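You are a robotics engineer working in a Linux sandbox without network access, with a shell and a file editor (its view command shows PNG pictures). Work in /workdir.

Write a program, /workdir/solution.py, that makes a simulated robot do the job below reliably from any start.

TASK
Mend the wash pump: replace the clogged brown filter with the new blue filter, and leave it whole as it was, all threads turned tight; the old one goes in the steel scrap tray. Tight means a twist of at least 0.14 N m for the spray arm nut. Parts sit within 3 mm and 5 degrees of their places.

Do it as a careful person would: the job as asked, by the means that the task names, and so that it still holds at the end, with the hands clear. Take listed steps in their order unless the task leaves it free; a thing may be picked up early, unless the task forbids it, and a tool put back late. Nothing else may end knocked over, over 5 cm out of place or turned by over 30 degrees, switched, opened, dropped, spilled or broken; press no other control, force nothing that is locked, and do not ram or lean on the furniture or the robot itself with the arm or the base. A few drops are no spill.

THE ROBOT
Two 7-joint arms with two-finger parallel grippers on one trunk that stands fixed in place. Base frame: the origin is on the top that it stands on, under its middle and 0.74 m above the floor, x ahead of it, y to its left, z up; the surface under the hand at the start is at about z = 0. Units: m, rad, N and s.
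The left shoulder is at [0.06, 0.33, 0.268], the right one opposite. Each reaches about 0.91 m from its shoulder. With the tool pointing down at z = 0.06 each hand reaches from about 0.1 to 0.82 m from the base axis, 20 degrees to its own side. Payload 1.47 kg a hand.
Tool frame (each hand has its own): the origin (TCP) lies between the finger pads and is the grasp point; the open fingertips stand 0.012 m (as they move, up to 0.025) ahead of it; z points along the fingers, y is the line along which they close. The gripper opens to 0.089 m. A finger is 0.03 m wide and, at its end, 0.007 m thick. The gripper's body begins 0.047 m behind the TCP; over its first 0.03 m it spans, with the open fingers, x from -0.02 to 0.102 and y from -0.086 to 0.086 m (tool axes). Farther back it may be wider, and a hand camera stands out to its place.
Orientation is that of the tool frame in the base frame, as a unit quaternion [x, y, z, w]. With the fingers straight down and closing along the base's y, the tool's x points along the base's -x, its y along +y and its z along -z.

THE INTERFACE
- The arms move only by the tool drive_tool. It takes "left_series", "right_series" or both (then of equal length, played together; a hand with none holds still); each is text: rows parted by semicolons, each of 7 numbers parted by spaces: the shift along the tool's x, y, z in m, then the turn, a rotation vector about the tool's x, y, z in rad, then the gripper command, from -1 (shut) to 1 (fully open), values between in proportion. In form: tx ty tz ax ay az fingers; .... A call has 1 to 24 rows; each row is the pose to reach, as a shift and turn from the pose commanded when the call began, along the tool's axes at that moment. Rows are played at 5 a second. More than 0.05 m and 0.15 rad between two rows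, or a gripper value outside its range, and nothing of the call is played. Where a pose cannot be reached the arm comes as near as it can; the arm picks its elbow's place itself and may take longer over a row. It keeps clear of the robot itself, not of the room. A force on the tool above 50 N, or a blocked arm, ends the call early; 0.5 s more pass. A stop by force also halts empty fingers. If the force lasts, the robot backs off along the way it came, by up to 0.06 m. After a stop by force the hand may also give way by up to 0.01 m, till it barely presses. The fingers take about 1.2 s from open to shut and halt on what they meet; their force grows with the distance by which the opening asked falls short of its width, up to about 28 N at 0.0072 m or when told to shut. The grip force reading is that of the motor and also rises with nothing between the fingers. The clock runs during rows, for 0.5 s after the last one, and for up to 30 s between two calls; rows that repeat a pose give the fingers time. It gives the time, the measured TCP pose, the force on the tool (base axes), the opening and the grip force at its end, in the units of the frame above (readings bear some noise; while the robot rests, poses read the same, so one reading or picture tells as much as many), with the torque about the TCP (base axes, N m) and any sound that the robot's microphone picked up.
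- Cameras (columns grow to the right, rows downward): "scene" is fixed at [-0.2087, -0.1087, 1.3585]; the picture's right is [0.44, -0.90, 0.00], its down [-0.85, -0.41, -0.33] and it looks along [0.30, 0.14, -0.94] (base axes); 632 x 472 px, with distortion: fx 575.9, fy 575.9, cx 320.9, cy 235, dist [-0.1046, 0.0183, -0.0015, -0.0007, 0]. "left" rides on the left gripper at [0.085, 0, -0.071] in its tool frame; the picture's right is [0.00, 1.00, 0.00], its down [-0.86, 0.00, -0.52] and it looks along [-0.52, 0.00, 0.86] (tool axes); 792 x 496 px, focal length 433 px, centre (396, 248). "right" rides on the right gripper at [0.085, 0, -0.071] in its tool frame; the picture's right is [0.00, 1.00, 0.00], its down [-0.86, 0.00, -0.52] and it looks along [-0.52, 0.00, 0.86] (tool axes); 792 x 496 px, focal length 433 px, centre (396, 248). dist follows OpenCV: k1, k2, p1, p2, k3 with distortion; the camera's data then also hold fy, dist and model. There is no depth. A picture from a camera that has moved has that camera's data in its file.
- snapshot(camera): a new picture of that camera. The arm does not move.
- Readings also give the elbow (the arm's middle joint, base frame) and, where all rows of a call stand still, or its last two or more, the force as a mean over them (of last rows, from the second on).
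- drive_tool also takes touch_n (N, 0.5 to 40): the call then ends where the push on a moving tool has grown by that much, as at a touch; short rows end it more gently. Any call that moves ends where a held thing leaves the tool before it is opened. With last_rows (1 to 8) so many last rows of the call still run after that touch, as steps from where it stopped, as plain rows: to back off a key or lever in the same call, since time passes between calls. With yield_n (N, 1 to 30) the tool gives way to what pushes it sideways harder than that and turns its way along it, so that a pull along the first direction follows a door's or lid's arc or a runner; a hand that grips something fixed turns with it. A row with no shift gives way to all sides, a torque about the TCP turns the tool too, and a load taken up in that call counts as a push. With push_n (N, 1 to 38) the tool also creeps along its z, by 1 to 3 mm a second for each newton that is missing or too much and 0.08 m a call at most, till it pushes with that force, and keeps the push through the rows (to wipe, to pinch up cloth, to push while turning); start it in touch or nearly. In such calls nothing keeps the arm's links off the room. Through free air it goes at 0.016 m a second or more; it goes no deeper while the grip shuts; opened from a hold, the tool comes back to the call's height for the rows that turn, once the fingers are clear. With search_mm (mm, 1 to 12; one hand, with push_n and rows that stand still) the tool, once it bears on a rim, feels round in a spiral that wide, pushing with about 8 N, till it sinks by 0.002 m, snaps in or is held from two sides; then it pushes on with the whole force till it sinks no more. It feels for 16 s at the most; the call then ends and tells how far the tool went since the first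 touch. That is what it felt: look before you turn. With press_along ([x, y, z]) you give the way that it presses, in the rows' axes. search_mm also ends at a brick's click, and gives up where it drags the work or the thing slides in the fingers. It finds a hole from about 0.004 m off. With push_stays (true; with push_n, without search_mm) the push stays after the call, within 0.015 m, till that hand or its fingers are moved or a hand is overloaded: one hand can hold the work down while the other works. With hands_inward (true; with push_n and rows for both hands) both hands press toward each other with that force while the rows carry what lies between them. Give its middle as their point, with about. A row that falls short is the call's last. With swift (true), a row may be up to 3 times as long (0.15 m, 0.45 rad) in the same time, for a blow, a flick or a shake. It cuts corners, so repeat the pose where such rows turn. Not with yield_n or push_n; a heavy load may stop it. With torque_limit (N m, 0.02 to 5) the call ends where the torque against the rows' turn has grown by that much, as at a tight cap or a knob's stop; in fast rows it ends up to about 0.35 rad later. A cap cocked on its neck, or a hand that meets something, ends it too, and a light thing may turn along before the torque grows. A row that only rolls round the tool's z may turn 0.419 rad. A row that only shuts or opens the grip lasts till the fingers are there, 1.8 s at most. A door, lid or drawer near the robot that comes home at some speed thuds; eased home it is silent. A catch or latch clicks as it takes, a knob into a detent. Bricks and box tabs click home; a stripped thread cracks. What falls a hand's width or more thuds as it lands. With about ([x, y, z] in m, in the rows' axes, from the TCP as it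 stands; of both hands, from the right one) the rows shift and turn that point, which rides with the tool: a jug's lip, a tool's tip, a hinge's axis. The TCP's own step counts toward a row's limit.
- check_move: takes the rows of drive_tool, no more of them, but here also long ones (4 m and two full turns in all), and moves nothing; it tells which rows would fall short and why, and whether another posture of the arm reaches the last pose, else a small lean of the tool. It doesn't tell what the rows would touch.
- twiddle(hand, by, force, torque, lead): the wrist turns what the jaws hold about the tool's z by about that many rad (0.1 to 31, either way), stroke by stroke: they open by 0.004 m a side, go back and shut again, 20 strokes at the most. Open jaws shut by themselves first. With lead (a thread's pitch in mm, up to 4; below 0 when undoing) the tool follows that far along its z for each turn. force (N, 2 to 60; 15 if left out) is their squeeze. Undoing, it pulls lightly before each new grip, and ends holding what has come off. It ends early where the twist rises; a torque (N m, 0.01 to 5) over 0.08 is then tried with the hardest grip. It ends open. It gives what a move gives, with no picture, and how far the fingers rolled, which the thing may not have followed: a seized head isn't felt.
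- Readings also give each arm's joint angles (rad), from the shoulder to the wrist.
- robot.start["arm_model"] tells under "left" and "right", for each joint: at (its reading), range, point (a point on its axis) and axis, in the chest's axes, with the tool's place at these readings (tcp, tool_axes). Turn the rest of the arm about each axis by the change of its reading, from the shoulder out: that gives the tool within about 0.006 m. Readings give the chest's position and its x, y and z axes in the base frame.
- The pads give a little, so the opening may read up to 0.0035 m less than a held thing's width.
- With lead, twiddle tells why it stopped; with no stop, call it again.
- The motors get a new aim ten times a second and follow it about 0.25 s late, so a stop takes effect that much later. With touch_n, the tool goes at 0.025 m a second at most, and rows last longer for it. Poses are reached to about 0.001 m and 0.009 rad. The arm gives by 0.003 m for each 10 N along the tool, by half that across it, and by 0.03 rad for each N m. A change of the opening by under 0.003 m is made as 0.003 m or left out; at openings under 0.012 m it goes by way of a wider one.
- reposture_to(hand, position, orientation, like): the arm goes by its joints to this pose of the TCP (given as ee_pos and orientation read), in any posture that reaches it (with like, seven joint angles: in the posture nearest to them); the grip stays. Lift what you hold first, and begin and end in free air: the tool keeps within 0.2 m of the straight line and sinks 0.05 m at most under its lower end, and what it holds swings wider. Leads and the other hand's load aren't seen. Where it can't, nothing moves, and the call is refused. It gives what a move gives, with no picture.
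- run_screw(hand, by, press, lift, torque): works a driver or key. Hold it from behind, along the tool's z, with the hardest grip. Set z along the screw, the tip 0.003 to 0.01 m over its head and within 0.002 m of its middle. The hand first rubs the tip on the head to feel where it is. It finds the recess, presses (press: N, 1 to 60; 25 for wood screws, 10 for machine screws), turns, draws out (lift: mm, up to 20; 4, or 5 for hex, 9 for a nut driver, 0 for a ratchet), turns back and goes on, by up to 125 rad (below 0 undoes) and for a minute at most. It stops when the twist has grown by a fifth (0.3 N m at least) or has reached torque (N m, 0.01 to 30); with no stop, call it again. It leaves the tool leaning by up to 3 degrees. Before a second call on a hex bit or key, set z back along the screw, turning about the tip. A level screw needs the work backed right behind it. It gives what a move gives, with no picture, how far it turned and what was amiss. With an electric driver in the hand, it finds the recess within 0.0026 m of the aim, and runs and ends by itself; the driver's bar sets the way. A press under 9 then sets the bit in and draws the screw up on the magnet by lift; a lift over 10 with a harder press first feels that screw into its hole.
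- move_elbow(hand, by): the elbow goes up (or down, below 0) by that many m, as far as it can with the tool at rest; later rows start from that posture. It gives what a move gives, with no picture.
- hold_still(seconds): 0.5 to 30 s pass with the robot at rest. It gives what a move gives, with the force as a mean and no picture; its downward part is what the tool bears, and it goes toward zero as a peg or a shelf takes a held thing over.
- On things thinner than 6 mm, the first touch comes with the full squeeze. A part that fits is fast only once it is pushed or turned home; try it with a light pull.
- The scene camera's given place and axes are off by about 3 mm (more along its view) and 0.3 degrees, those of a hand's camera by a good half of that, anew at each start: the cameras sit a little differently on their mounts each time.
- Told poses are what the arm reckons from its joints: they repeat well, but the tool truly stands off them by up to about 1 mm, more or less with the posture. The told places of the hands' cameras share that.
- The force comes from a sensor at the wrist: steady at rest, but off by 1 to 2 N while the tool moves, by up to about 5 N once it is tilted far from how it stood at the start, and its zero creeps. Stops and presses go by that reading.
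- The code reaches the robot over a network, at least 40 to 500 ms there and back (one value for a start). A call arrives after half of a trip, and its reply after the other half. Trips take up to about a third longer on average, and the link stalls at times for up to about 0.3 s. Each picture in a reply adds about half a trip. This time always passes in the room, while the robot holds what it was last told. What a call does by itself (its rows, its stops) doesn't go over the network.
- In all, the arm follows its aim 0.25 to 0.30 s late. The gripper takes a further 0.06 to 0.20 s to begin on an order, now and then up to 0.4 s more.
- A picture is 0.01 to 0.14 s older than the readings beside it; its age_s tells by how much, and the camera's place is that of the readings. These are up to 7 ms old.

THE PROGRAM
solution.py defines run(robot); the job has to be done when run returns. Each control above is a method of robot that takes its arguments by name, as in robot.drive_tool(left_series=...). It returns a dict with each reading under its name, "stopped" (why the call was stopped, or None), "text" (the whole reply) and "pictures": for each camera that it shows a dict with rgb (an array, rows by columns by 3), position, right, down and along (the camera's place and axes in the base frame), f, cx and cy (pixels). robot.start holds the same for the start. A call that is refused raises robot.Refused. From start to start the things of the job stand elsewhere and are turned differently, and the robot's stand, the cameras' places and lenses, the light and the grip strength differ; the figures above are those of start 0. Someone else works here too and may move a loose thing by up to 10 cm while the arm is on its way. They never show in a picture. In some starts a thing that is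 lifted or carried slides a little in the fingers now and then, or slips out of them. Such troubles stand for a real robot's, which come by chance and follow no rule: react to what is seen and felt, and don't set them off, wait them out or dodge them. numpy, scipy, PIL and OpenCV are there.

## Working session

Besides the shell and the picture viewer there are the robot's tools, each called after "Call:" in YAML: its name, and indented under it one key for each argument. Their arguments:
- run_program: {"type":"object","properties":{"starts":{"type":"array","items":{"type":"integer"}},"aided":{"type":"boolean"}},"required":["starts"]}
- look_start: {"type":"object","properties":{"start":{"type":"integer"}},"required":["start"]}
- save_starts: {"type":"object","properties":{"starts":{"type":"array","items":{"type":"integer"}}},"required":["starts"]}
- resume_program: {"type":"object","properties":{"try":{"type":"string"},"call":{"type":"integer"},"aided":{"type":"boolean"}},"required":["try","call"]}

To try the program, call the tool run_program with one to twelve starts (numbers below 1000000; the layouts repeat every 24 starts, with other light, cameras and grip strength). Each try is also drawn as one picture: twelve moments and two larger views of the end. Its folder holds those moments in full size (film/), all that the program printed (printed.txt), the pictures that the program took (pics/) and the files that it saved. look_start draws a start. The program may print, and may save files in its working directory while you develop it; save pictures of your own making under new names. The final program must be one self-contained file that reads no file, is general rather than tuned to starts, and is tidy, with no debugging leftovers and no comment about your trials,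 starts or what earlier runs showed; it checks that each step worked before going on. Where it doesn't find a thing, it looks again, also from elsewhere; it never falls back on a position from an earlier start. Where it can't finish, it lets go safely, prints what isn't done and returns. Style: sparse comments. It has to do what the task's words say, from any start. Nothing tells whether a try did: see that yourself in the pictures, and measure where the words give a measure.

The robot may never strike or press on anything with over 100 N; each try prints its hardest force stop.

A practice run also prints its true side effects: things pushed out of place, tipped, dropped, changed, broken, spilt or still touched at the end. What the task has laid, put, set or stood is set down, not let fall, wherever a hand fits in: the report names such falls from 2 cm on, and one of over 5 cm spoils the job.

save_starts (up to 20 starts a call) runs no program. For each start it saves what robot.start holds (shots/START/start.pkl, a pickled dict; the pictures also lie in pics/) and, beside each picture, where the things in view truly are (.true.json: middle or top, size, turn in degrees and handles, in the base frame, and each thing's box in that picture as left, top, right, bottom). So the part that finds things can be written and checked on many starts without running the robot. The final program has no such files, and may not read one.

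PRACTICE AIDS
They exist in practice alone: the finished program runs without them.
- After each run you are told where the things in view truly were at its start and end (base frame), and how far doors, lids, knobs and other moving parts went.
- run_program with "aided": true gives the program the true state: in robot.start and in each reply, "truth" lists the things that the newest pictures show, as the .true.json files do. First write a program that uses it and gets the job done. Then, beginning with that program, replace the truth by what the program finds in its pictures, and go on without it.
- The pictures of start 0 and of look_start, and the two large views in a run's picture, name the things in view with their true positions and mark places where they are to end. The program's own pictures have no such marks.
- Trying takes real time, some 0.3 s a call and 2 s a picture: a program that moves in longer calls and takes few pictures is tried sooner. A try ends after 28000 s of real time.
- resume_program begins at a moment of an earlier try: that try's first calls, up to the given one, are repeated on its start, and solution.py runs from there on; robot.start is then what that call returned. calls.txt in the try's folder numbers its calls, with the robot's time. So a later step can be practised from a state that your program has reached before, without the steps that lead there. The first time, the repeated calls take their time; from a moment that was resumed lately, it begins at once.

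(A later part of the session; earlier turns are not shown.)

View /workdir/pics/grid0.png

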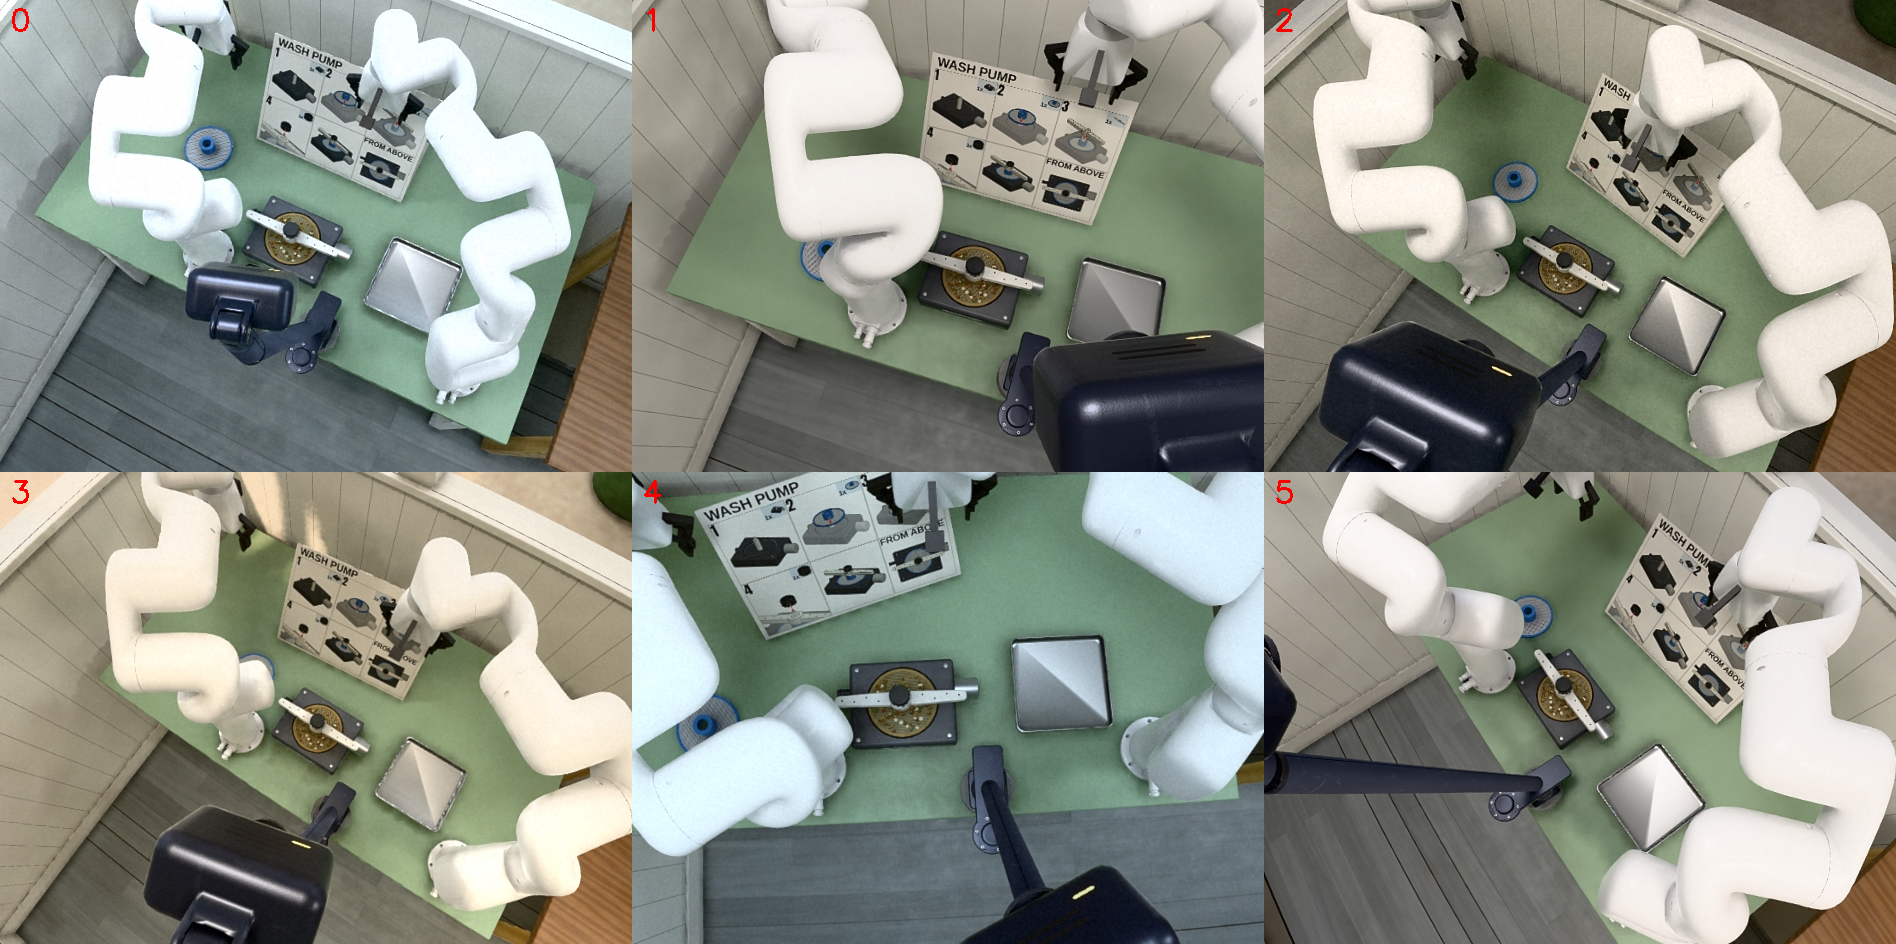

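View /workdir/pics/grid1.png

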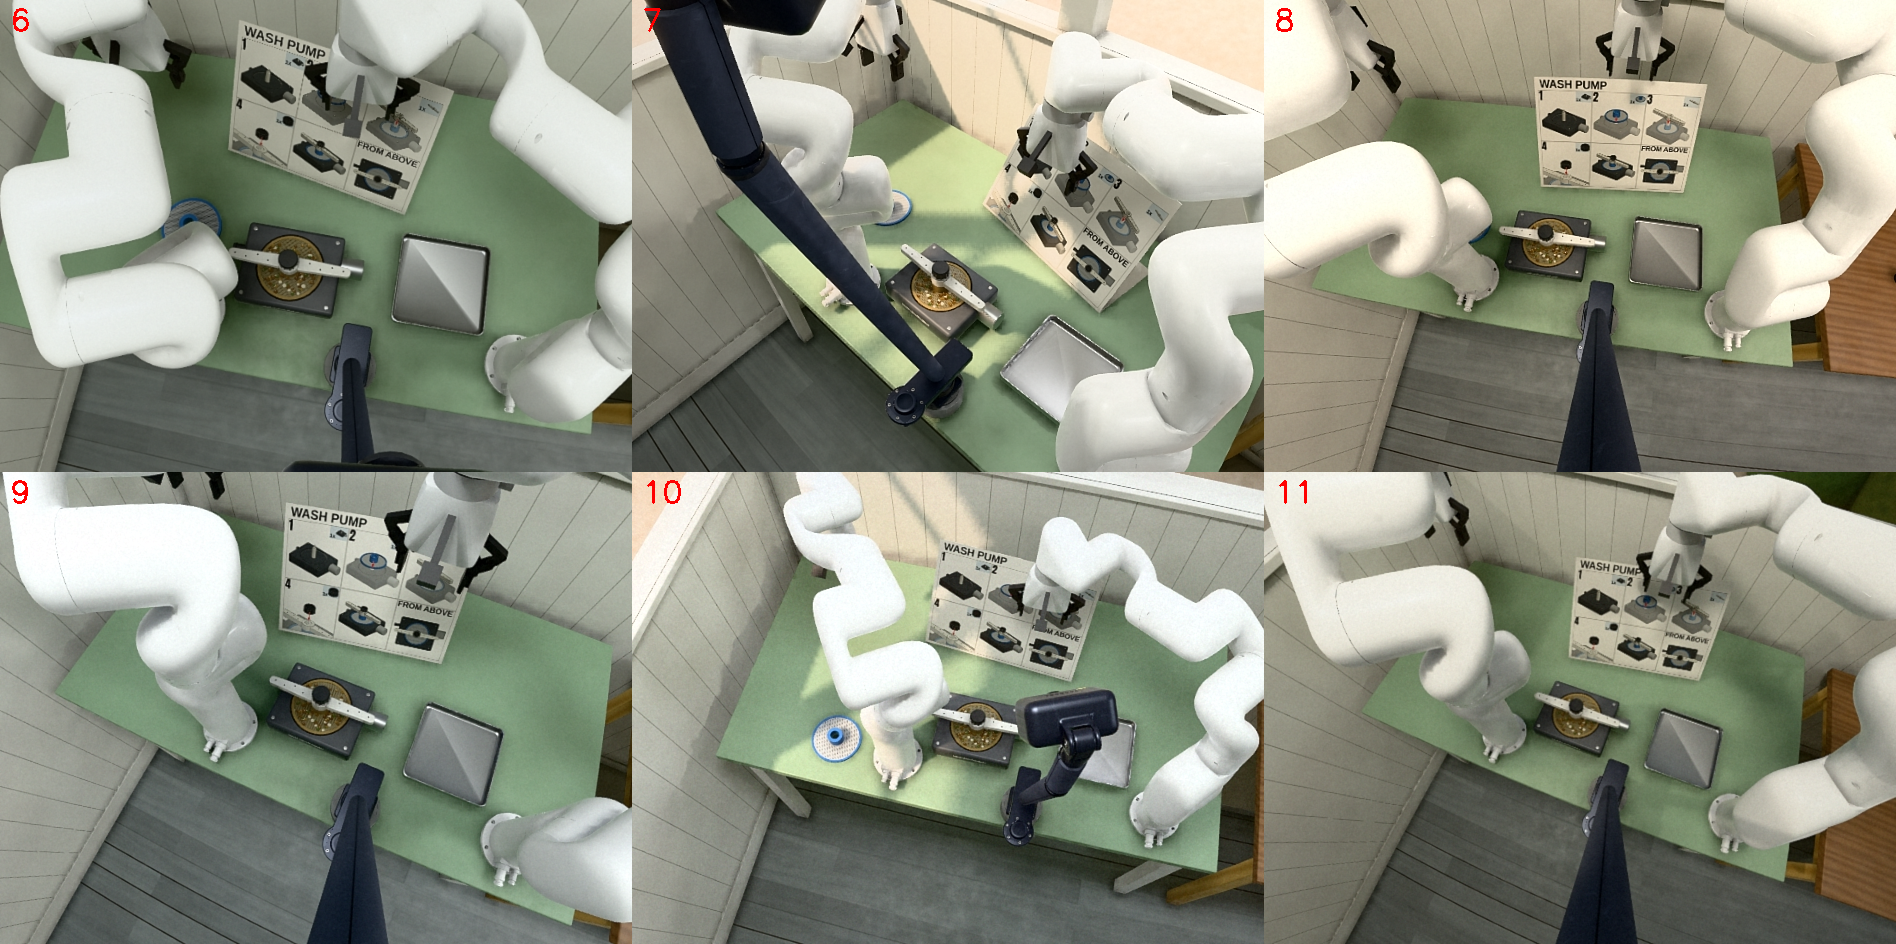

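View /workdir/pics/grid2.png

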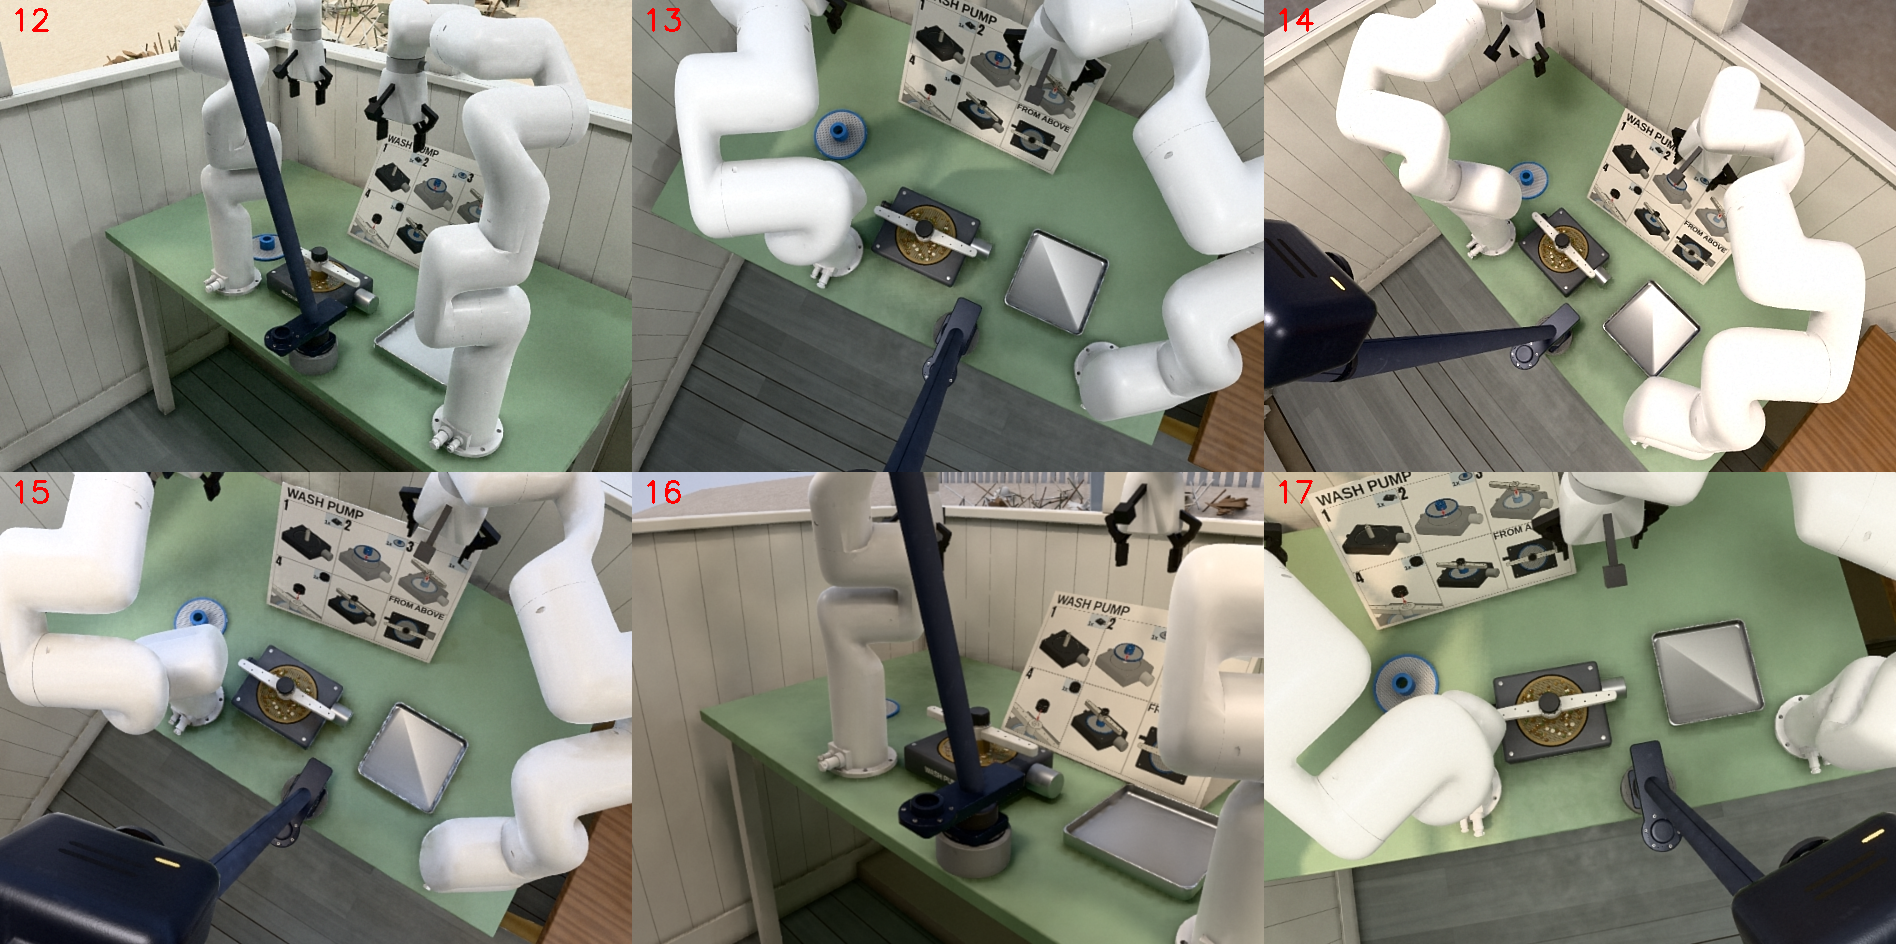

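View /workdir/pics/grid3.png

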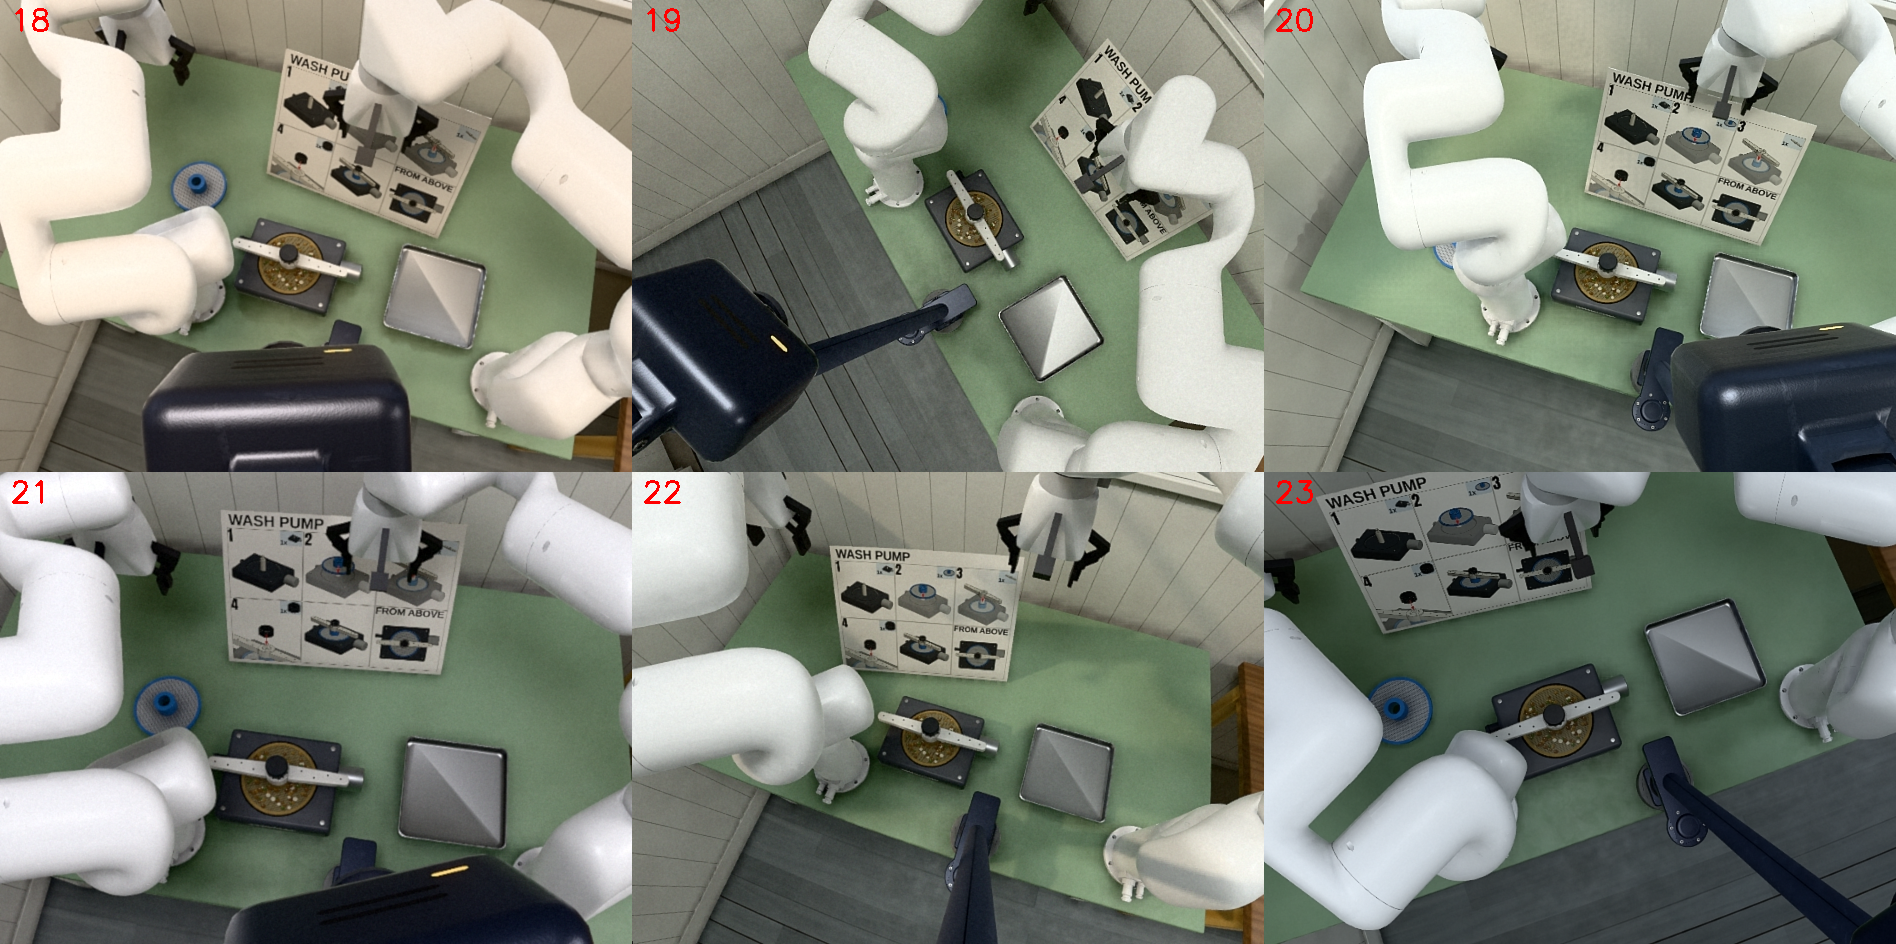

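```bash
mkdir -p /workdir/dev && cd /workdir/dev && cat > base0.py <<'EOF'
import numpy as np, cv2, time, pickle
from scipy.spatial.transform import Rotation as Rot

def down(yaw, tilt=0.0):
    # yaw 0: camera on the -x side
    return (Rot.from_euler('z', yaw) * Rot.from_quat([0,1,0,0]) * Rot.from_euler('y', tilt))

class B:
    def __init__(s, robot):
        s.r=robot; s.last=robot.start
        s.grip={h: 1.0 if robot.start[h+'_gripper_width']>0.08 else -1.0 for h in ('left','right')}
    def pose(s,h):
        return np.array(s.last[h+'_ee_pos']), Rot.from_quat(s.last[h+'_orientation'])
    def rows(s,h,p,R,g=None,step=0.04,astep=0.13,nmin=1):
        p0,R0=s.pose(h)
        if R is None: R=R0
        d=R0.inv().apply(np.array(p)-p0); a=(R0.inv()*R).as_rotvec()
        n=max(nmin,int(np.ceil(max(np.linalg.norm(d)/step,np.linalg.norm(a)/astep))))
        g=s.grip[h] if g is None else g
        return [list(d*k/n)+list(a*k/n)+[g] for k in range(1,n+1)]
    def txt(s,rows): return ';'.join(' '.join('%.5f'%v for v in r) for r in rows)
    def go(s,h,p,R=None,g=None,step=0.04,nmin=1,**kw):
        while True:
            rows=s.rows(h,p,R,g,step,nmin=nmin)
            if g is not None: s.grip[h]=g
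            s.last=s.r.drive_tool(**{h+'_series':s.txt(rows[:24])},**kw)
            if len(rows)<=24 or s.last['stopped']: break
        s.show(h)
        return s.last
    def show(s,h,tag=''):
        l=s.last
        print(tag,'t',l['clock'],h,l[h+'_ee_pos'],np.round((Rot.from_quat(l[h+'_orientation'])*down(0).inv()).as_rotvec(),3),'F',l[h+'_ft_force'],'T',l[h+'_wrist_torque'],'w',l[h+'_gripper_width'],l[h+'_gripper_force'],'q',l[h+'_joint angles'],'stop',l['stopped'],list(l.get('pictures',{})))
    def check(s,h,p,R):
        p0,R0=s.pose(h)
        d=R0.inv().apply(np.array(p)-p0); a=(R0.inv()*R).as_rotvec()
        return s.r.check_move(**{h+'_series':s.txt([list(d)+list(a)+[1]])})
    def snap(s,c):
        return s.r.snapshot(camera=c)
EOF
cat > e1.py <<'EOF'
def run(robot):
    b=B(robot)
    print([a for a in dir(robot) if not a.startswith('_')])
    r=b.go('right',[0.44,0.0,0.36],down(0))
    print(r['text']); print(r.keys())
    b.go('right',[0.25,-0.05,0.36],down(np.pi/2*0.6))
    print(b.check('right',[0.17,0.15,0.2],down(np.pi/2))['text'])
    b.go('right',[0.17,0.15,0.22],down(np.pi/2))
    r=b.snap('right'); print(r['text'], r.keys())
    b.snap('scene')
    b.go('right',[0.17,0.15,0.16],down(np.pi/2))
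    b.snap('right')
    b.go('right',[0.17,0.15,0.17],down(0.0))
    b.snap('right')
    b.snap('scene')
    b.go('right',[0.17,0.15,0.22],down(np.pi/2))
    b.go('right',[0.25,-0.16,0.22],down(np.pi/2))
    b.snap('right')
    b.go('left',[0.314,0.475,0.15],down(0))
    b.snap('left')
    b.go('left',[0.314,0.475,0.08],down(0))
    b.snap('left')
    b.go('left',[0.314,0.475,0.25],down(0))
    for yaw in (0,-0.8,-1.57,-2.3,-3.1,0.8):
        print(yaw,b.check('left',[0.17,0.15,0.2],down(yaw))['text'])
EOF
cat base0.py e1.py > ../solution.py
```

```text
(no output)
```

Call:
run_program:
  starts: [0]
  aided: true

```text
start 0: the program ran to its end; ended at 17 s after 25 calls; force stops 0; side effects: none; picture: runs/003_start0/film.png
truly, at the start (base frame, m): blue filter middle [0.314, 0.475, 0.015], turned 3.0 degrees; white spray arm middle [0.17, 0.15, 0.087], turned -90.0 degrees; spray arm nut middle [0.17, 0.15, 0.11], turned -90.0 degrees; clogged brown filter middle [0.17, 0.15, 0.061], turned -90.0 degrees; pump scrap top [0.2, -0.16, 0.004], turned -90.0 degrees; leaflet middle [0.488, 0.163, 0.133], turned -91.0 degrees; wash pump middle [0.17, 0.141, 0.057], turned -90.0 degrees; steel scrap tray middle [0.2, -0.16, 0.011], turned -90.0 degrees
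truly, at the end (base frame, m): blue filter middle [0.314, 0.475, 0.015], turned 3.0 degrees; white spray arm middle [0.17, 0.15, 0.087], turned -90.0 degrees; spray arm nut middle [0.17, 0.15, 0.11], turned -90.0 degrees; clogged brown filter middle [0.17, 0.15, 0.061], turned -90.0 degrees; pump scrap top [0.2, -0.16, 0.004], turned -90.0 degrees; steel scrap tray middle [0.2, -0.16, 0.011], turned -90.0 degrees; wash pump middle [0.17, 0.141, 0.057], turned -90.0 degrees; leaflet middle [0.488, 0.163, 0.133], turned -91.0 degrees
wrist_torque', 'right_gripper_width', 'right_gripper_force', 'right_joint angles', 'right_elbow', "right joints allow a turn about the tool's z of", 'chest position', 'chest axes', 'truth', 'pictures'])
 t 3.5 right [0.2495, -0.0501, 0.3601] [0.002 0.    0.941] F [0.7, 0.4, 0.3] T [-0.06, 0.11, 0.0] w 0.0887 0.0 q [1.117, -0.469, -0.105, 2.107, -0.047, 1.503, -3.058] stop None []
right hand would fall short: row 1 (row 1: joint 1, 7 at its end (1 is at the shoulder); short by 0.024 m and 0.052 rad; another posture of the arm reaches the last pose)
 t 5.7 right [0.1759, 0.1341, 0.2315] [-0.004  0.002  1.523] F [0.6, -0.3, 0.1] T [0.06, 0.08, 0.0] w 0.0887 0.0 q [3.065, -0.38, -1.587, 1.976, -0.412, 1.197, -3.026] stop None []
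taken dict_keys(['stopped', 'text', 'taken', 'truth', 'pictures'])
 t 7.0 right [0.1765, 0.1353, 0.2283] [0.007 0.002 1.523] F [0.3, 0.1, 0.1] T [-0.02, 0.04, 0.0] w 0.0887 0.1 q [3.061, -0.424, -1.571, 1.983, -0.454, 1.192, -2.997] stop None []
 t 8.1 right [0.1776, 0.136, 0.226] [ 0.004 -0.009  1.445] F [0.5, 0.0, -0.1] T [-0.01, 0.07, 0.0] w 0.0887 0.0 q [3.061, -0.429, -1.569, 1.99, -0.471, 1.185, -2.908] stop None []
 t 9.3 right [0.1772, 0.1368, 0.226] [ 0.004 -0.009  1.445] F [0.6, 0.2, 0.2] T [-0.04, 0.09, 0.0] w 0.0887 0.0 q [3.067, -0.414, -1.581, 1.99, -0.456, 1.178, -2.92] stop None []
 t 11.6 right [0.2511, -0.1594, 0.2192] [ 0.009 -0.004  1.572] F [0.4, 0.6, 0.1] T [-0.1, 0.05, 0.0] w 0.0887 0.1 q [2.15, -1.539, -0.846, 2.599, -0.908, 1.881, -2.983] stop None []
 t 13.5 left [0.3135, 0.4752, 0.1499] [-0.002  0.     0.   ] F [-0.2, -0.2, 0.1] T [0.02, -0.03, 0.0] w 0.0887 0.1 q [-0.735, -0.532, 0.216, 2.759, 0.14, 0.909, 2.508] stop None []
 t 14.7 left [0.3141, 0.4743, 0.0797] [-0.002  0.002  0.   ] F [-0.3, 0.1, -0.2] T [0.0, -0.04, 0.0] w 0.0887 0.0 q [-0.744, -0.332, 0.255, 2.85, 0.141, 0.62, 2.524] stop None []
 t 16.7 left [0.3135, 0.4746, 0.2496] [ 0.    -0.002  0.   ] F [-0.4, -0.1, 0.0] T [0.01, -0.06, -0.01] w 0.0887 0.0 q [-0.747, -0.654, 0.187, 2.541, 0.12, 1.248, 2.506] stop None []
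0 left hand would fall short: row 1 (row 1: the arm would meet the robot's body; short by 0.144 m and 0.0 rad; another posture of the arm reaches the last pose)
-0.8 every row is in reach
-1.57 every row is in reach
-2.3 every row is in reach
-3.1 every row is in reach
0.8 left hand would fall short: row 1 (row 1: the arm would meet the robot's body; short by 0.189 m and 0.419 rad; another posture of the arm reaches the last pose)
```

```bash
cd /workdir/runs/003_start0; ls . pics; head -c 2500 printed.txt; cat calls.txt | head -30
```

```text
.:
calls.txt
film
film.png
pics
printed.txt
solution.py

pics:
000_left.json
000_left.png
000_right.json
000_right.png
000_scene.json
000_scene.png
006_right.json
006_right.png
007_scene.json
007_scene.png
009_right.json
009_right.png
011_right.json
011_right.png
012_scene.json
012_scene.png
015_right.json
015_right.png
018_left.json
018_left.png
020_left.json
020_left.png
['Refused', 'start']
 t 1.3 right [0.4404, -0.0003, 0.3602] [ 0.002 -0.002  0.   ] F [0.4, 0.1, 0.2] T [-0.02, 0.07, 0.0] w 0.0887 0.0 q [0.649, 0.093, 0.07, 1.552, -0.005, 1.494, -2.423] stop None []
clock: 1.3
left_ee_pos: [0.4084, 0.4412, 0.3084]
left_orientation: [0.0, 1.0, 0.0, 0.0]
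left_ft_force: [0.0, -0.2, 0.1]
left_wrist_torque: [0.02, 0.01, 0.0]
left_gripper_width: 0.0887
left_gripper_force: 0.1
left_joint angles: [-0.705, -0.41, 0.326, 2.187, 0.133, 1.347, 2.709]
left_elbow: [0.0169, 0.271, 0.557]
right_ee_pos: [0.4404, -0.0003, 0.3602]
right_orientation: [0.0, 1.0, 0.001, 0.001]
right_ft_force: [0.4, 0.1, 0.2]
right_wrist_torque: [-0.02, 0.07, 0.0]
right_gripper_width: 0.0887
right_gripper_force: 0.0
right_joint angles: [0.649, 0.093, 0.07, 1.552, -0.005, 1.494, -2.423]
right_elbow: [0.1208, -0.2791, 0.555]
right joints allow a turn about the tool's z of: [5.411, -0.524]
chest position: [-0.0001, 0.0, 0.2678]
chest axes: [[1.0, 0.0, 0.0], [0.0, 1.0, 0.0], [0.0, 0.0, 1.0]]
dict_keys(['stopped', 'text', 'clock', 'left_ee_pos', 'left_orientation', 'left_ft_force', 'left_wrist_torque', 'left_gripper_width', 'left_gripper_force', 'left_joint angles', 'left_elbow', 'right_ee_pos', 'right_orientation', 'right_ft_force', 'right_wrist_torque', 'right_gripper_width', 'right_gripper_force', 'right_joint angles', 'right_elbow', "right joints allow a turn about the tool's z of", 'chest position', 'chest axes', 'truth', 'pictures'])
 t 3.5 right [0.2495, -0.0501, 0.3601] [0.002 0.    0.941] F [0.7, 0.4, 0.3] T [-0.06, 0.11, 0.0] w 0.0887 0.0 q [1.117, -0.469, -0.105, 2.107, -0.047, 1.503, -3.058] stop None []
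right hand would fall short: row 1 (row 1: joint 1, 7 at its end (1 is at the shoulder); short by 0.024 m and 0.052 rad; another posture of the arm reaches the last pose)
 t 5.7 right [0.1759, 0.1341, 0.2315] [-0.004  0.002  1.523] F [0.6, -0.3, 0.1] T [0.06, 0.08, 0.0] w 0.0887 0.0 q [3.065, -0.38, -1.587, 1.976, -0.412, 1.197, -3.026] stop None []
taken dict_keys(['stopped', 'text', 'taken', 'truth', 'pictures'])
 t 7.0 right [0.1765, 0.1353, 0.2283] [0.007 0.002 1.523] F [0.3, 0.1, 0.1] T [-0.02, 0.04, 0.0] w 0.0887 0.1 q [3.061, -0.424, -1.571, 1.983, -0.454, 1.192, -2.997] stop None []
 t 8.1 right [0.1776, 0.136, 0.226] [ 0.004 -0.009  1.445] F [0.5, 0.0, -0.1] T [-0.01, 0.07, 0.0] w 0.0887 0.0 q [3.061, -0.429, -1.569, 1.99, -0.471, 1.185, -2.908] stop None []
 t 9.3 right [0.1772, 0.1368, 0.226] [ 0.004 -0.009  1.445] F [0.6, 0.2, 0.2] T [-0.04,1 1.3 s drive_tool
2 3.5 s drive_tool
3 3.6 s check_move
4 5.7 s drive_tool
5 5.9 s snapshot
6 6.0 s snapshot
7 7.0 s drive_tool
8 7.2 s snapshot
9 8.1 s drive_tool
10 8.2 s snapshot
11 8.4 s snapshot
12 9.3 s drive_tool
13 11.6 s drive_tool
14 11.7 s snapshot
15 13.5 s drive_tool
16 13.6 s snapshot
17 14.7 s drive_tool
18 14.9 s snapshot
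19 16.7 s drive_tool
20 16.8 s check_move
21 16.9 s check_move
22 17.0 s check_move
23 17.2 s check_move
24 17.3 s check_move
25 17.4 s check_move
```

View /workdir/runs/003_start0/film.png

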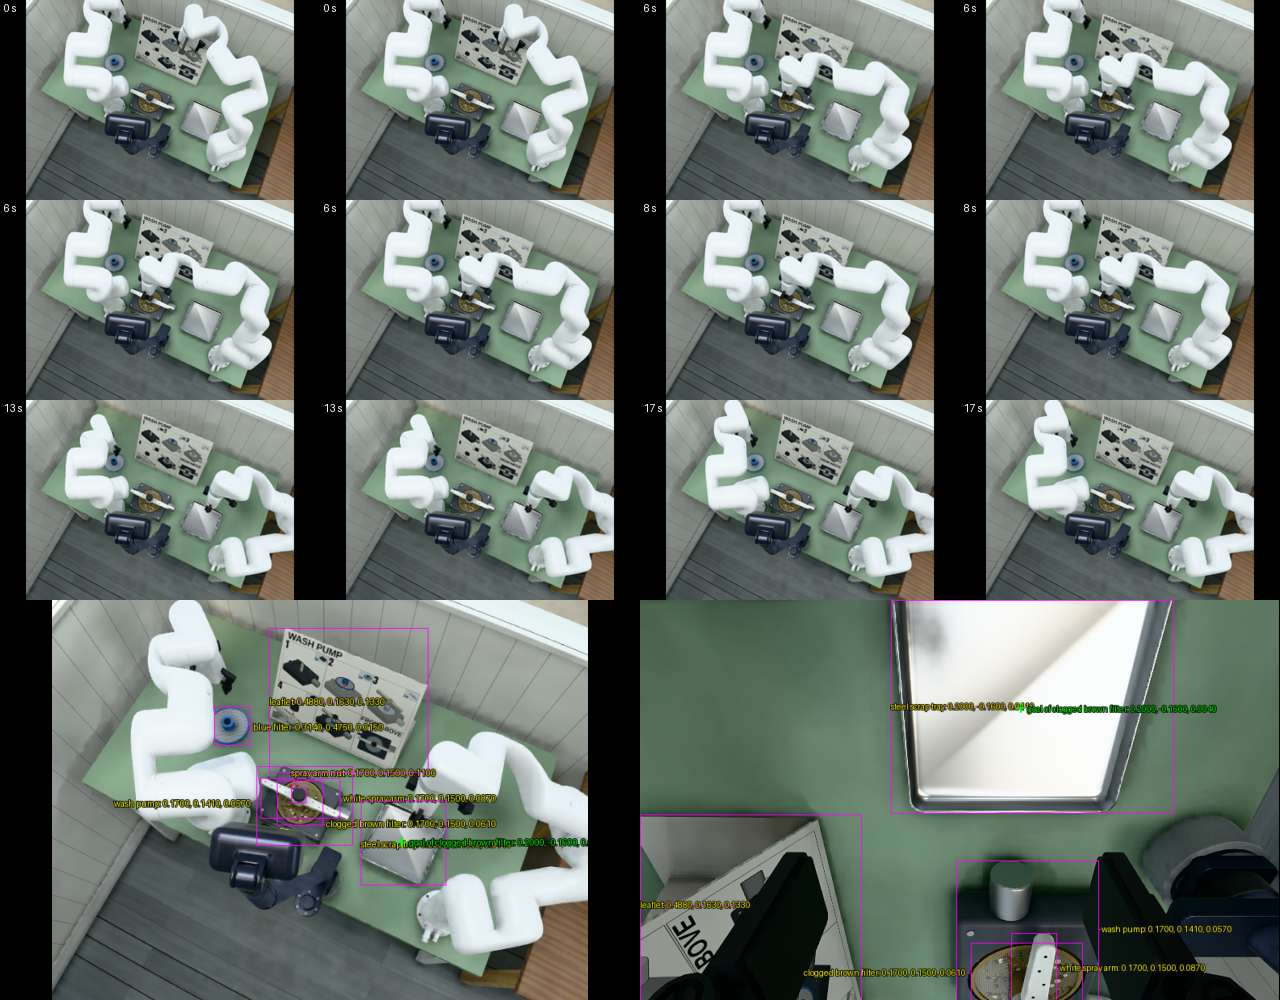

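View /workdir/runs/003_start0/pics/006_right.png

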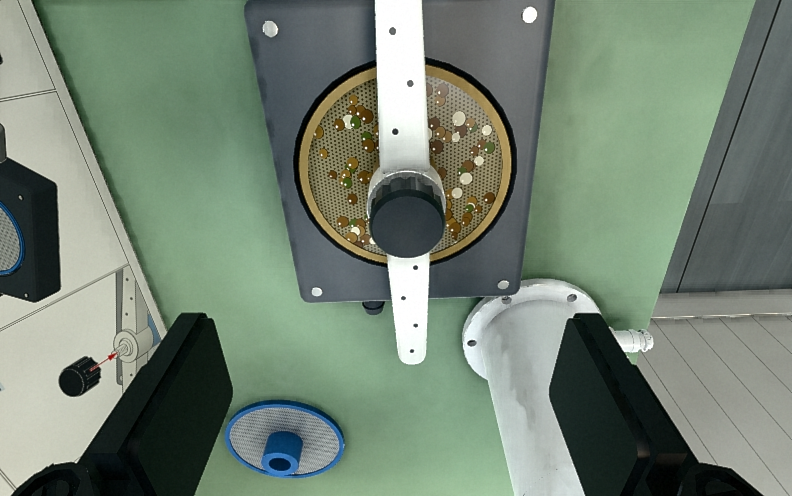

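View /workdir/runs/003_start0/pics/020_left.png

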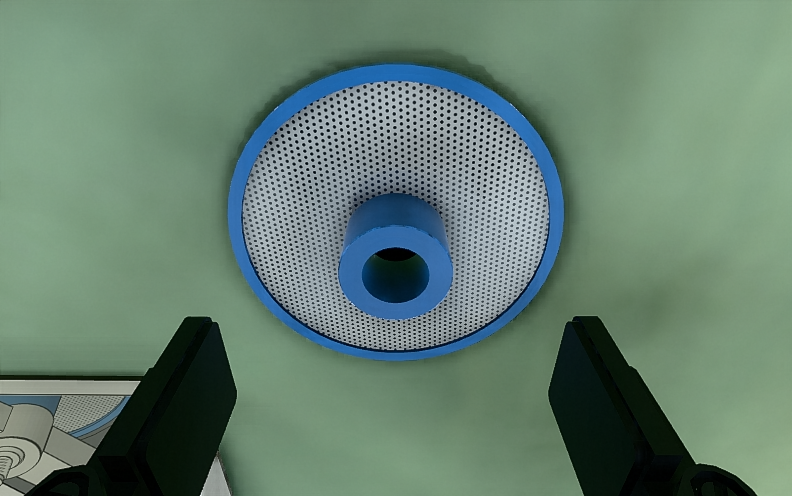

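```bash
cd /workdir/dev && cat > kin.py <<'EOF'
import numpy as np, pickle
from scipy.spatial.transform import Rotation as Rot
from scipy.optimize import least_squares
class Kin:
    def __init__(s,start,h):
        m=start['arm_model'][h]; c=np.array(start['chest position'])
        s.at=np.array(m['at']); s.rng=np.array(m['range']); s.pt=np.array(m['point'])+c; s.ax=np.array(m['axis'])
        s.ax/=np.linalg.norm(s.ax,axis=1)[:,None]
        s.tcp=np.array(m['tcp'])+c; s.R=np.array(m['tool_axes']).T
    def fk(s,q,all=False):
        R=np.eye(3); t=np.zeros(3); pts=[]
        for i in range(7):
            pts.append(R@s.pt[i]+t)
            Ri=Rot.from_rotvec(s.ax[i]*(q[i]-s.at[i])).as_matrix()
            t=t+R@(s.pt[i]-Ri@s.pt[i]); R=R@Ri
        if all: return R@s.tcp+t,R@s.R,np.array(pts)
        return R@s.tcp+t,R@s.R
    def ik(s,p,R,q0,w=1e-3):
        def f(q):
            pp,RR=s.fk(q)
            return np.r_[pp-p,0.3*Rot.from_matrix(RR@R.T).as_rotvec(),w*(q-q0),0.01*q[2]]
        r=least_squares(f,np.clip(q0,s.rng[:,0]+1e-3,s.rng[:,1]-1e-3),bounds=(s.rng[:,0],s.rng[:,1]))
        return r.x,np.linalg.norm(r.fun[:6])
def down(yaw, tilt=0.0):
    return (Rot.from_euler('z', yaw) * Rot.from_quat([0,1,0,0]) * Rot.from_euler('y', tilt))
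if __name__=='__main__':
    np.set_printoptions(precision=3,suppress=True)
    d=pickle.load(open('../shots/0/start.pkl','rb'))
    k=Kin(d,'left')
    print(k.fk(np.zeros(7),True))
    print(k.fk(np.array([-0.744, -0.332, 0.255, 2.85, 0.141, 0.62, 2.524])))
    for r in (0.12,0.14,0.17,0.21,0.25,0.3,0.4):
        for z in (0.015,0.06,0.11,0.2,0.3):
            q,e=k.ik(np.array([0.06+r,0.33,z]),down(-1.57).as_matrix(),np.array([0,-0.3,0,2.8,0,0.6,0.]))
            print(r,z,q,round(e,4),k.fk(q,True)[2][3])
    for s in range(24):
        d=pickle.load(open(f'../shots/{s}/start.pkl','rb')); print(s,d['left_joint angles'],d['right_joint angles'],d['left_orientation'],d['right_orientation'])
EOF
python3 kin.py
```

```text
(array([-0.041,  0.33 ,  1.15 ]), array([[-1., -0.,  0.],
       [ 0., -1.,  0.],
       [ 0.,  0.,  1.]]), array([[ 0.06 ,  0.33 ,  0.268],
       [ 0.06 ,  0.33 ,  0.268],
       [ 0.06 ,  0.33 ,  0.561],
       [ 0.112,  0.33 ,  0.561],
       [ 0.035,  0.33 ,  0.903],
       [ 0.035,  0.33 ,  0.903],
       [-0.041,  0.33 ,  1.   ]]))
(array([0.314, 0.474, 0.08 ]), array([[-1.   , -0.   , -0.002],
       [-0.   ,  1.   , -0.   ],
       [ 0.002, -0.   , -1.   ]]))
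0.12 0.015 [-0.767 -1.648  1.6    3.159  1.533  1.716  0.78 ] 0.0431 [-0.114  0.09   0.244]
0.12 0.06 [-0.835 -2.025  1.276  3.159  1.216  2.065  0.694] 0.0309 [-0.084  0.096  0.153]
0.12 0.11 [-0.826 -2.025  0.867  3.159  0.851  2.024  0.727] 0.0071 [-0.099  0.098  0.17 ]
0.12 0.2 [-0.033 -1.513  0.021  2.989  0.021  1.666  1.542] 0.0 [-0.229  0.319  0.337]
0.12 0.3 [-0.075 -1.321  0.029  2.655  0.029  1.807  1.51 ] 0.0 [-0.21   0.308  0.391]
0.14 0.015 [-0.771 -1.461  1.554  3.159  1.515  1.503  0.786] 0.028 [-0.112  0.089  0.301]
0.14 0.06 [-0.828 -2.025  1.338  3.159  1.3    2.047  0.711] 0.0175 [-0.084  0.097  0.15 ]
0.14 0.11 [-0.713 -1.797  0.855  3.159  0.851  1.789  0.845] 0.0019 [-0.136  0.108  0.236]
0.14 0.2 [-0.026 -1.391  0.018  2.969  0.018  1.564  1.549] 0.0 [-0.219  0.322  0.372]
0.14 0.3 [-0.057 -1.242  0.025  2.641  0.024  1.742  1.527] 0.0 [-0.2    0.314  0.412]
0.17 0.015 [-0.733 -0.98   1.35   3.159  1.351  0.987  0.823] 0.0071 [-0.082  0.133  0.441]
0.17 0.06 [-0.697 -1.404  1.155  3.159  1.153  1.404  0.859] 0.0041 [-0.128  0.11   0.337]
0.17 0.11 [-0.163 -1.163  0.23   3.159  0.231  1.151  1.405] 0.0024 [-0.184  0.278  0.431]
0.17 0.2 [-0.02  -1.212  0.016  2.929  0.015  1.425  1.555] 0.0 [-0.196  0.324  0.42 ]
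0.17 0.3 [-0.039 -1.122  0.02   2.613  0.018  1.65   1.542] 0.0 [-0.181  0.319  0.442]
0.21 0.015 [-0.005 -0.342  0.01   3.158  0.01   0.326  1.566] 0.0 [0.011 0.329 0.561]
0.21 0.06 [-0.006 -0.644  0.009  3.139  0.01   0.646  1.566] 0.0 [-0.074  0.329  0.534]
0.21 0.11 [-0.008 -0.855  0.01   3.067  0.01   0.929  1.565] 0.0 [-0.127  0.328  0.5  ]
0.21 0.2 [-0.015 -0.99   0.013  2.856  0.011  1.275  1.56 ] 0.0 [-0.156  0.326  0.473]
0.21 0.3 [-0.026 -0.962  0.016  2.559  0.013  1.544  1.554] 0.0 [-0.15   0.324  0.478]
0.25 0.015 [-0.005 -0.184  0.006  3.023  0.004  0.303  1.569] 0.0 [0.058 0.33  0.566]
0.25 0.06 [-0.006 -0.424  0.008  3.008  0.006  0.557  1.567] 0.0 [-0.013  0.329  0.556]
0.25 0.11 [-0.007 -0.619  0.009  2.951  0.007  0.81   1.566] 0.0 [-0.067  0.329  0.537]
0.25 0.2 [-0.012 -0.789  0.011  2.768  0.008  1.163  1.564] 0.0 [-0.111  0.327  0.511]
0.25 0.3 [-0.019 -0.806  0.013  2.49   0.009  1.457  1.561] 0.0 [-0.115  0.326  0.509]
0.3 0.015 [-0.001 -0.033  0.001  2.854  0.     0.32   1.571] 0.0 [0.103 0.33  0.562]
0.3 0.06 [-0.004 -0.223  0.005  2.843  0.002  0.521  1.57 ] 0.0 [0.046 0.33  0.565]
0.3 0.11 [-0.006 -0.391  0.007  2.797  0.004  0.735  1.569] 0.0 [-0.003  0.329  0.559]
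0.3 0.2 [-0.009 -0.569  0.008  2.64   0.005  1.071  1.567] 0.0 [-0.054  0.329  0.543]
0.3 0.3 [-0.012 -0.618  0.009  2.383  0.006  1.376  1.566] 0.0 [-0.067  0.328  0.537]
0.4 0.015 [ 0.006  0.215 -0.006  2.507  0.003  0.42   1.569] 0.0 [0.174 0.33  0.543]
0.4 0.06 [ 0.002  0.082 -0.002  2.499  0.     0.561  1.571] 0.0 [0.136 0.33  0.556]
0.4 0.11 [-0.001 -0.043  0.001  2.464  0.     0.721  1.572] 0.0 [0.1   0.33  0.563]
0.4 0.2 [-0.003 -0.199  0.003  2.337  0.001  1.003  1.571] 0.0 [0.053 0.33  0.565]
0.4 0.3 [-0.004 -0.267  0.004  2.11   0.001  1.298  1.571] 0.0 [0.033 0.33  0.564]
0 [-0.705, -0.41, 0.326, 2.187, 0.131, 1.347, 2.709] [0.71, 0.29, 0.084, 1.548, -0.024, 1.306, -2.344] [0.0, 1.0, 0.0, 0.0] [0.0, 1.0, 0.0, 0.0]
1 [-1.19, -0.391, 0.667, 2.171, 0.248, 1.292, 2.512] [0.665, 0.246, 0.096, 1.396, -0.023, 1.499, -2.382] [0.0, 1.0, 0.0, 0.0] [0.0, 1.0, 0.001, 0.0]
2 [-0.855, -0.405, 0.178, 2.0, 0.07, 1.541, 2.447] [0.813, 0.15, 0.091, 1.499, -0.012, 1.492, -2.238] [0.001, 1.0, 0.0, 0.0] [0.0, 1.0, 0.0, 0.0]
3 [-0.867, -0.391, 0.246, 2.044, 0.093, 1.478, 2.492] [0.771, 0.073, 0.089, 1.744, -0.007, 1.325, -2.281] [0.0, 1.0, 0.001, 0.0] [-0.001, 1.0, 0.0, 0.001]
4 [-0.714, -0.429, 0.187, 2.168, 0.079, 1.398, 2.585] [0.815, 0.148, 0.086, 1.461, -0.012, 1.532, -2.243] [0.0, 1.0, 0.0, 0.0] [0.0, 1.0, 0.0, 0.0]
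5 [-0.75, -0.483, 0.368, 2.258, 0.173, 1.34, 2.683] [0.529, 0.166, 0.19, 1.574, -0.031, 1.403, -2.419] [0.0, 1.0, 0.0, 0.0] [0.0, 1.0, 0.0, 0.0]
6 [-0.798, -0.576, 0.4, 2.176, 0.215, 1.508, 2.672] [0.822, 0.115, 0.065, 1.6, -0.005, 1.426, -2.257] [-0.001, 1.0, -0.001, -0.001] [0.0, 1.0, 0.001, -0.001]
7 [-0.916, -0.548, 0.295, 2.082, 0.152, 1.588, 2.482] [0.796, 0.094, 0.077, 1.756, -0.009, 1.292, -2.269] [0.0, 1.0, 0.0, 0.0] [-0.001, 1.0, 0.0, 0.001]
8 [-0.908, -0.539, 0.229, 2.087, 0.117, 1.585, 2.433] [0.307, 0.379, 0.387, 1.407, -0.143, 1.386, -2.445] [0.0, 1.0, -0.001, -0.001] [0.0, 1.0, -0.001, -0.001]
9 [-1.136, -0.412, 0.515, 2.073, 0.201, 1.435, 2.454] [0.86, -0.112, 0.079, 1.761, 0.01, 1.494, -2.204] [0.0, 1.0, 0.0, 0.001] [-0.001, 1.0, -0.001, -0.002]
10 [-0.871, -0.398, 0.243, 2.07, 0.094, 1.461, 2.484] [0.794, 0.084, 0.068, 1.787, -0.005, 1.271, -2.278] [0.0, 1.0, 0.0, 0.0] [0.0, 1.0, 0.0, 0.0]
11 [-1.014, -0.417, 0.302, 1.988, 0.12, 1.553, 2.403] [0.567, 0.211, 0.182, 1.628, -0.04, 1.306, -2.386] [0.0, 1.0, 0.0, 0.0] [0.0, 1.0, -0.001, 0.0]
12 [-1.037, -0.417, 0.576, 1.99, 0.223, 1.508, 2.625] [0.902, -0.047, 0.079, 1.679, 0.003, 1.511, -2.162] [0.001, 1.0, 0.0, 0.0] [0.0, 1.0, 0.0, 0.0]
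13 [-1.243, -0.408, 0.689, 2.091, 0.26, 1.379, 2.494] [0.579, 0.253, 0.202, 1.396, -0.051, 1.499, -2.363] [0.0, 1.0, 0.0, 0.0] [0.0, 1.0, -0.001, 0.0]
14 [-0.632, -0.339, 0.103, 2.169, 0.037, 1.311, 2.599] [0.506, 0.178, 0.223, 1.662, -0.04, 1.306, -2.405] [-0.001, 1.0, 0.0, 0.0] [0.0, 1.0, 0.0, 0.0]
15 [-0.75, -0.592, 0.262, 2.149, 0.145, 1.567, 2.611] [0.552, 0.192, 0.175, 1.407, -0.033, 1.546, -2.417] [0.0, 1.0, 0.0, 0.0] [0.0, 1.0, 0.0, 0.0]
16 [-0.878, -0.45, 0.298, 2.234, 0.131, 1.344, 2.503] [0.6, 0.225, 0.155, 1.428, -0.037, 1.491, -2.388] [0.001, 1.0, -0.001, -0.001] [0.0, 1.0, 0.0, 0.001]
17 [-0.901, -0.351, 0.269, 1.941, 0.091, 1.539, 2.491] [0.88, -0.077, 0.079, 1.693, 0.007, 1.522, -2.18] [0.0, 1.0, 0.0, 0.0] [0.002, 1.0, 0.002, 0.0]
18 [-0.689, -0.632, 0.239, 2.178, 0.14, 1.581, 2.648] [0.876, -0.091, 0.079, 1.747, 0.007, 1.485, -2.189] [0.0, 1.0, 0.0, 0.0] [0.0, 1.0, 0.0, 0.0]
19 [-1.325, -0.305, 0.855, 2.053, 0.237, 1.295, 2.583] [0.789, 0.072, 0.07, 1.717, -0.005, 1.353, -2.283] [0.0, 1.0, 0.001, 0.002] [0.0, 1.0, 0.0, 0.0]
20 [-0.89, -0.351, 0.377, 2.199, 0.133, 1.274, 2.567] [0.588, 0.201, 0.157, 1.567, -0.031, 1.374, -2.393] [0.0, 1.0, 0.0, 0.0] [0.0, 1.0, 0.0, 0.001]
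21 [-0.595, -0.614, 0.3, 2.327, 0.173, 1.41, 2.765] [0.593, 0.206, 0.148, 1.634, -0.031, 1.306, -2.395] [0.0, 1.0, 0.0, 0.0] [0.0, 1.0, -0.001, 0.0]
22 [-0.787, -0.635, 0.19, 2.152, 0.112, 1.62, 2.51] [0.726, 0.016, 0.082, 1.621, -0.002, 1.506, -2.332] [0.002, 1.0, 0.0, -0.002] [0.0, 1.0, 0.0, 0.0]
23 [-0.763, -0.302, 0.286, 2.03, 0.086, 1.403, 2.637] [0.798, 0.091, 0.072, 1.733, -0.007, 1.319, -2.271] [0.001, 1.0, 0.0, 0.0] [0.0, 1.0, 0.0, 0.0]
```

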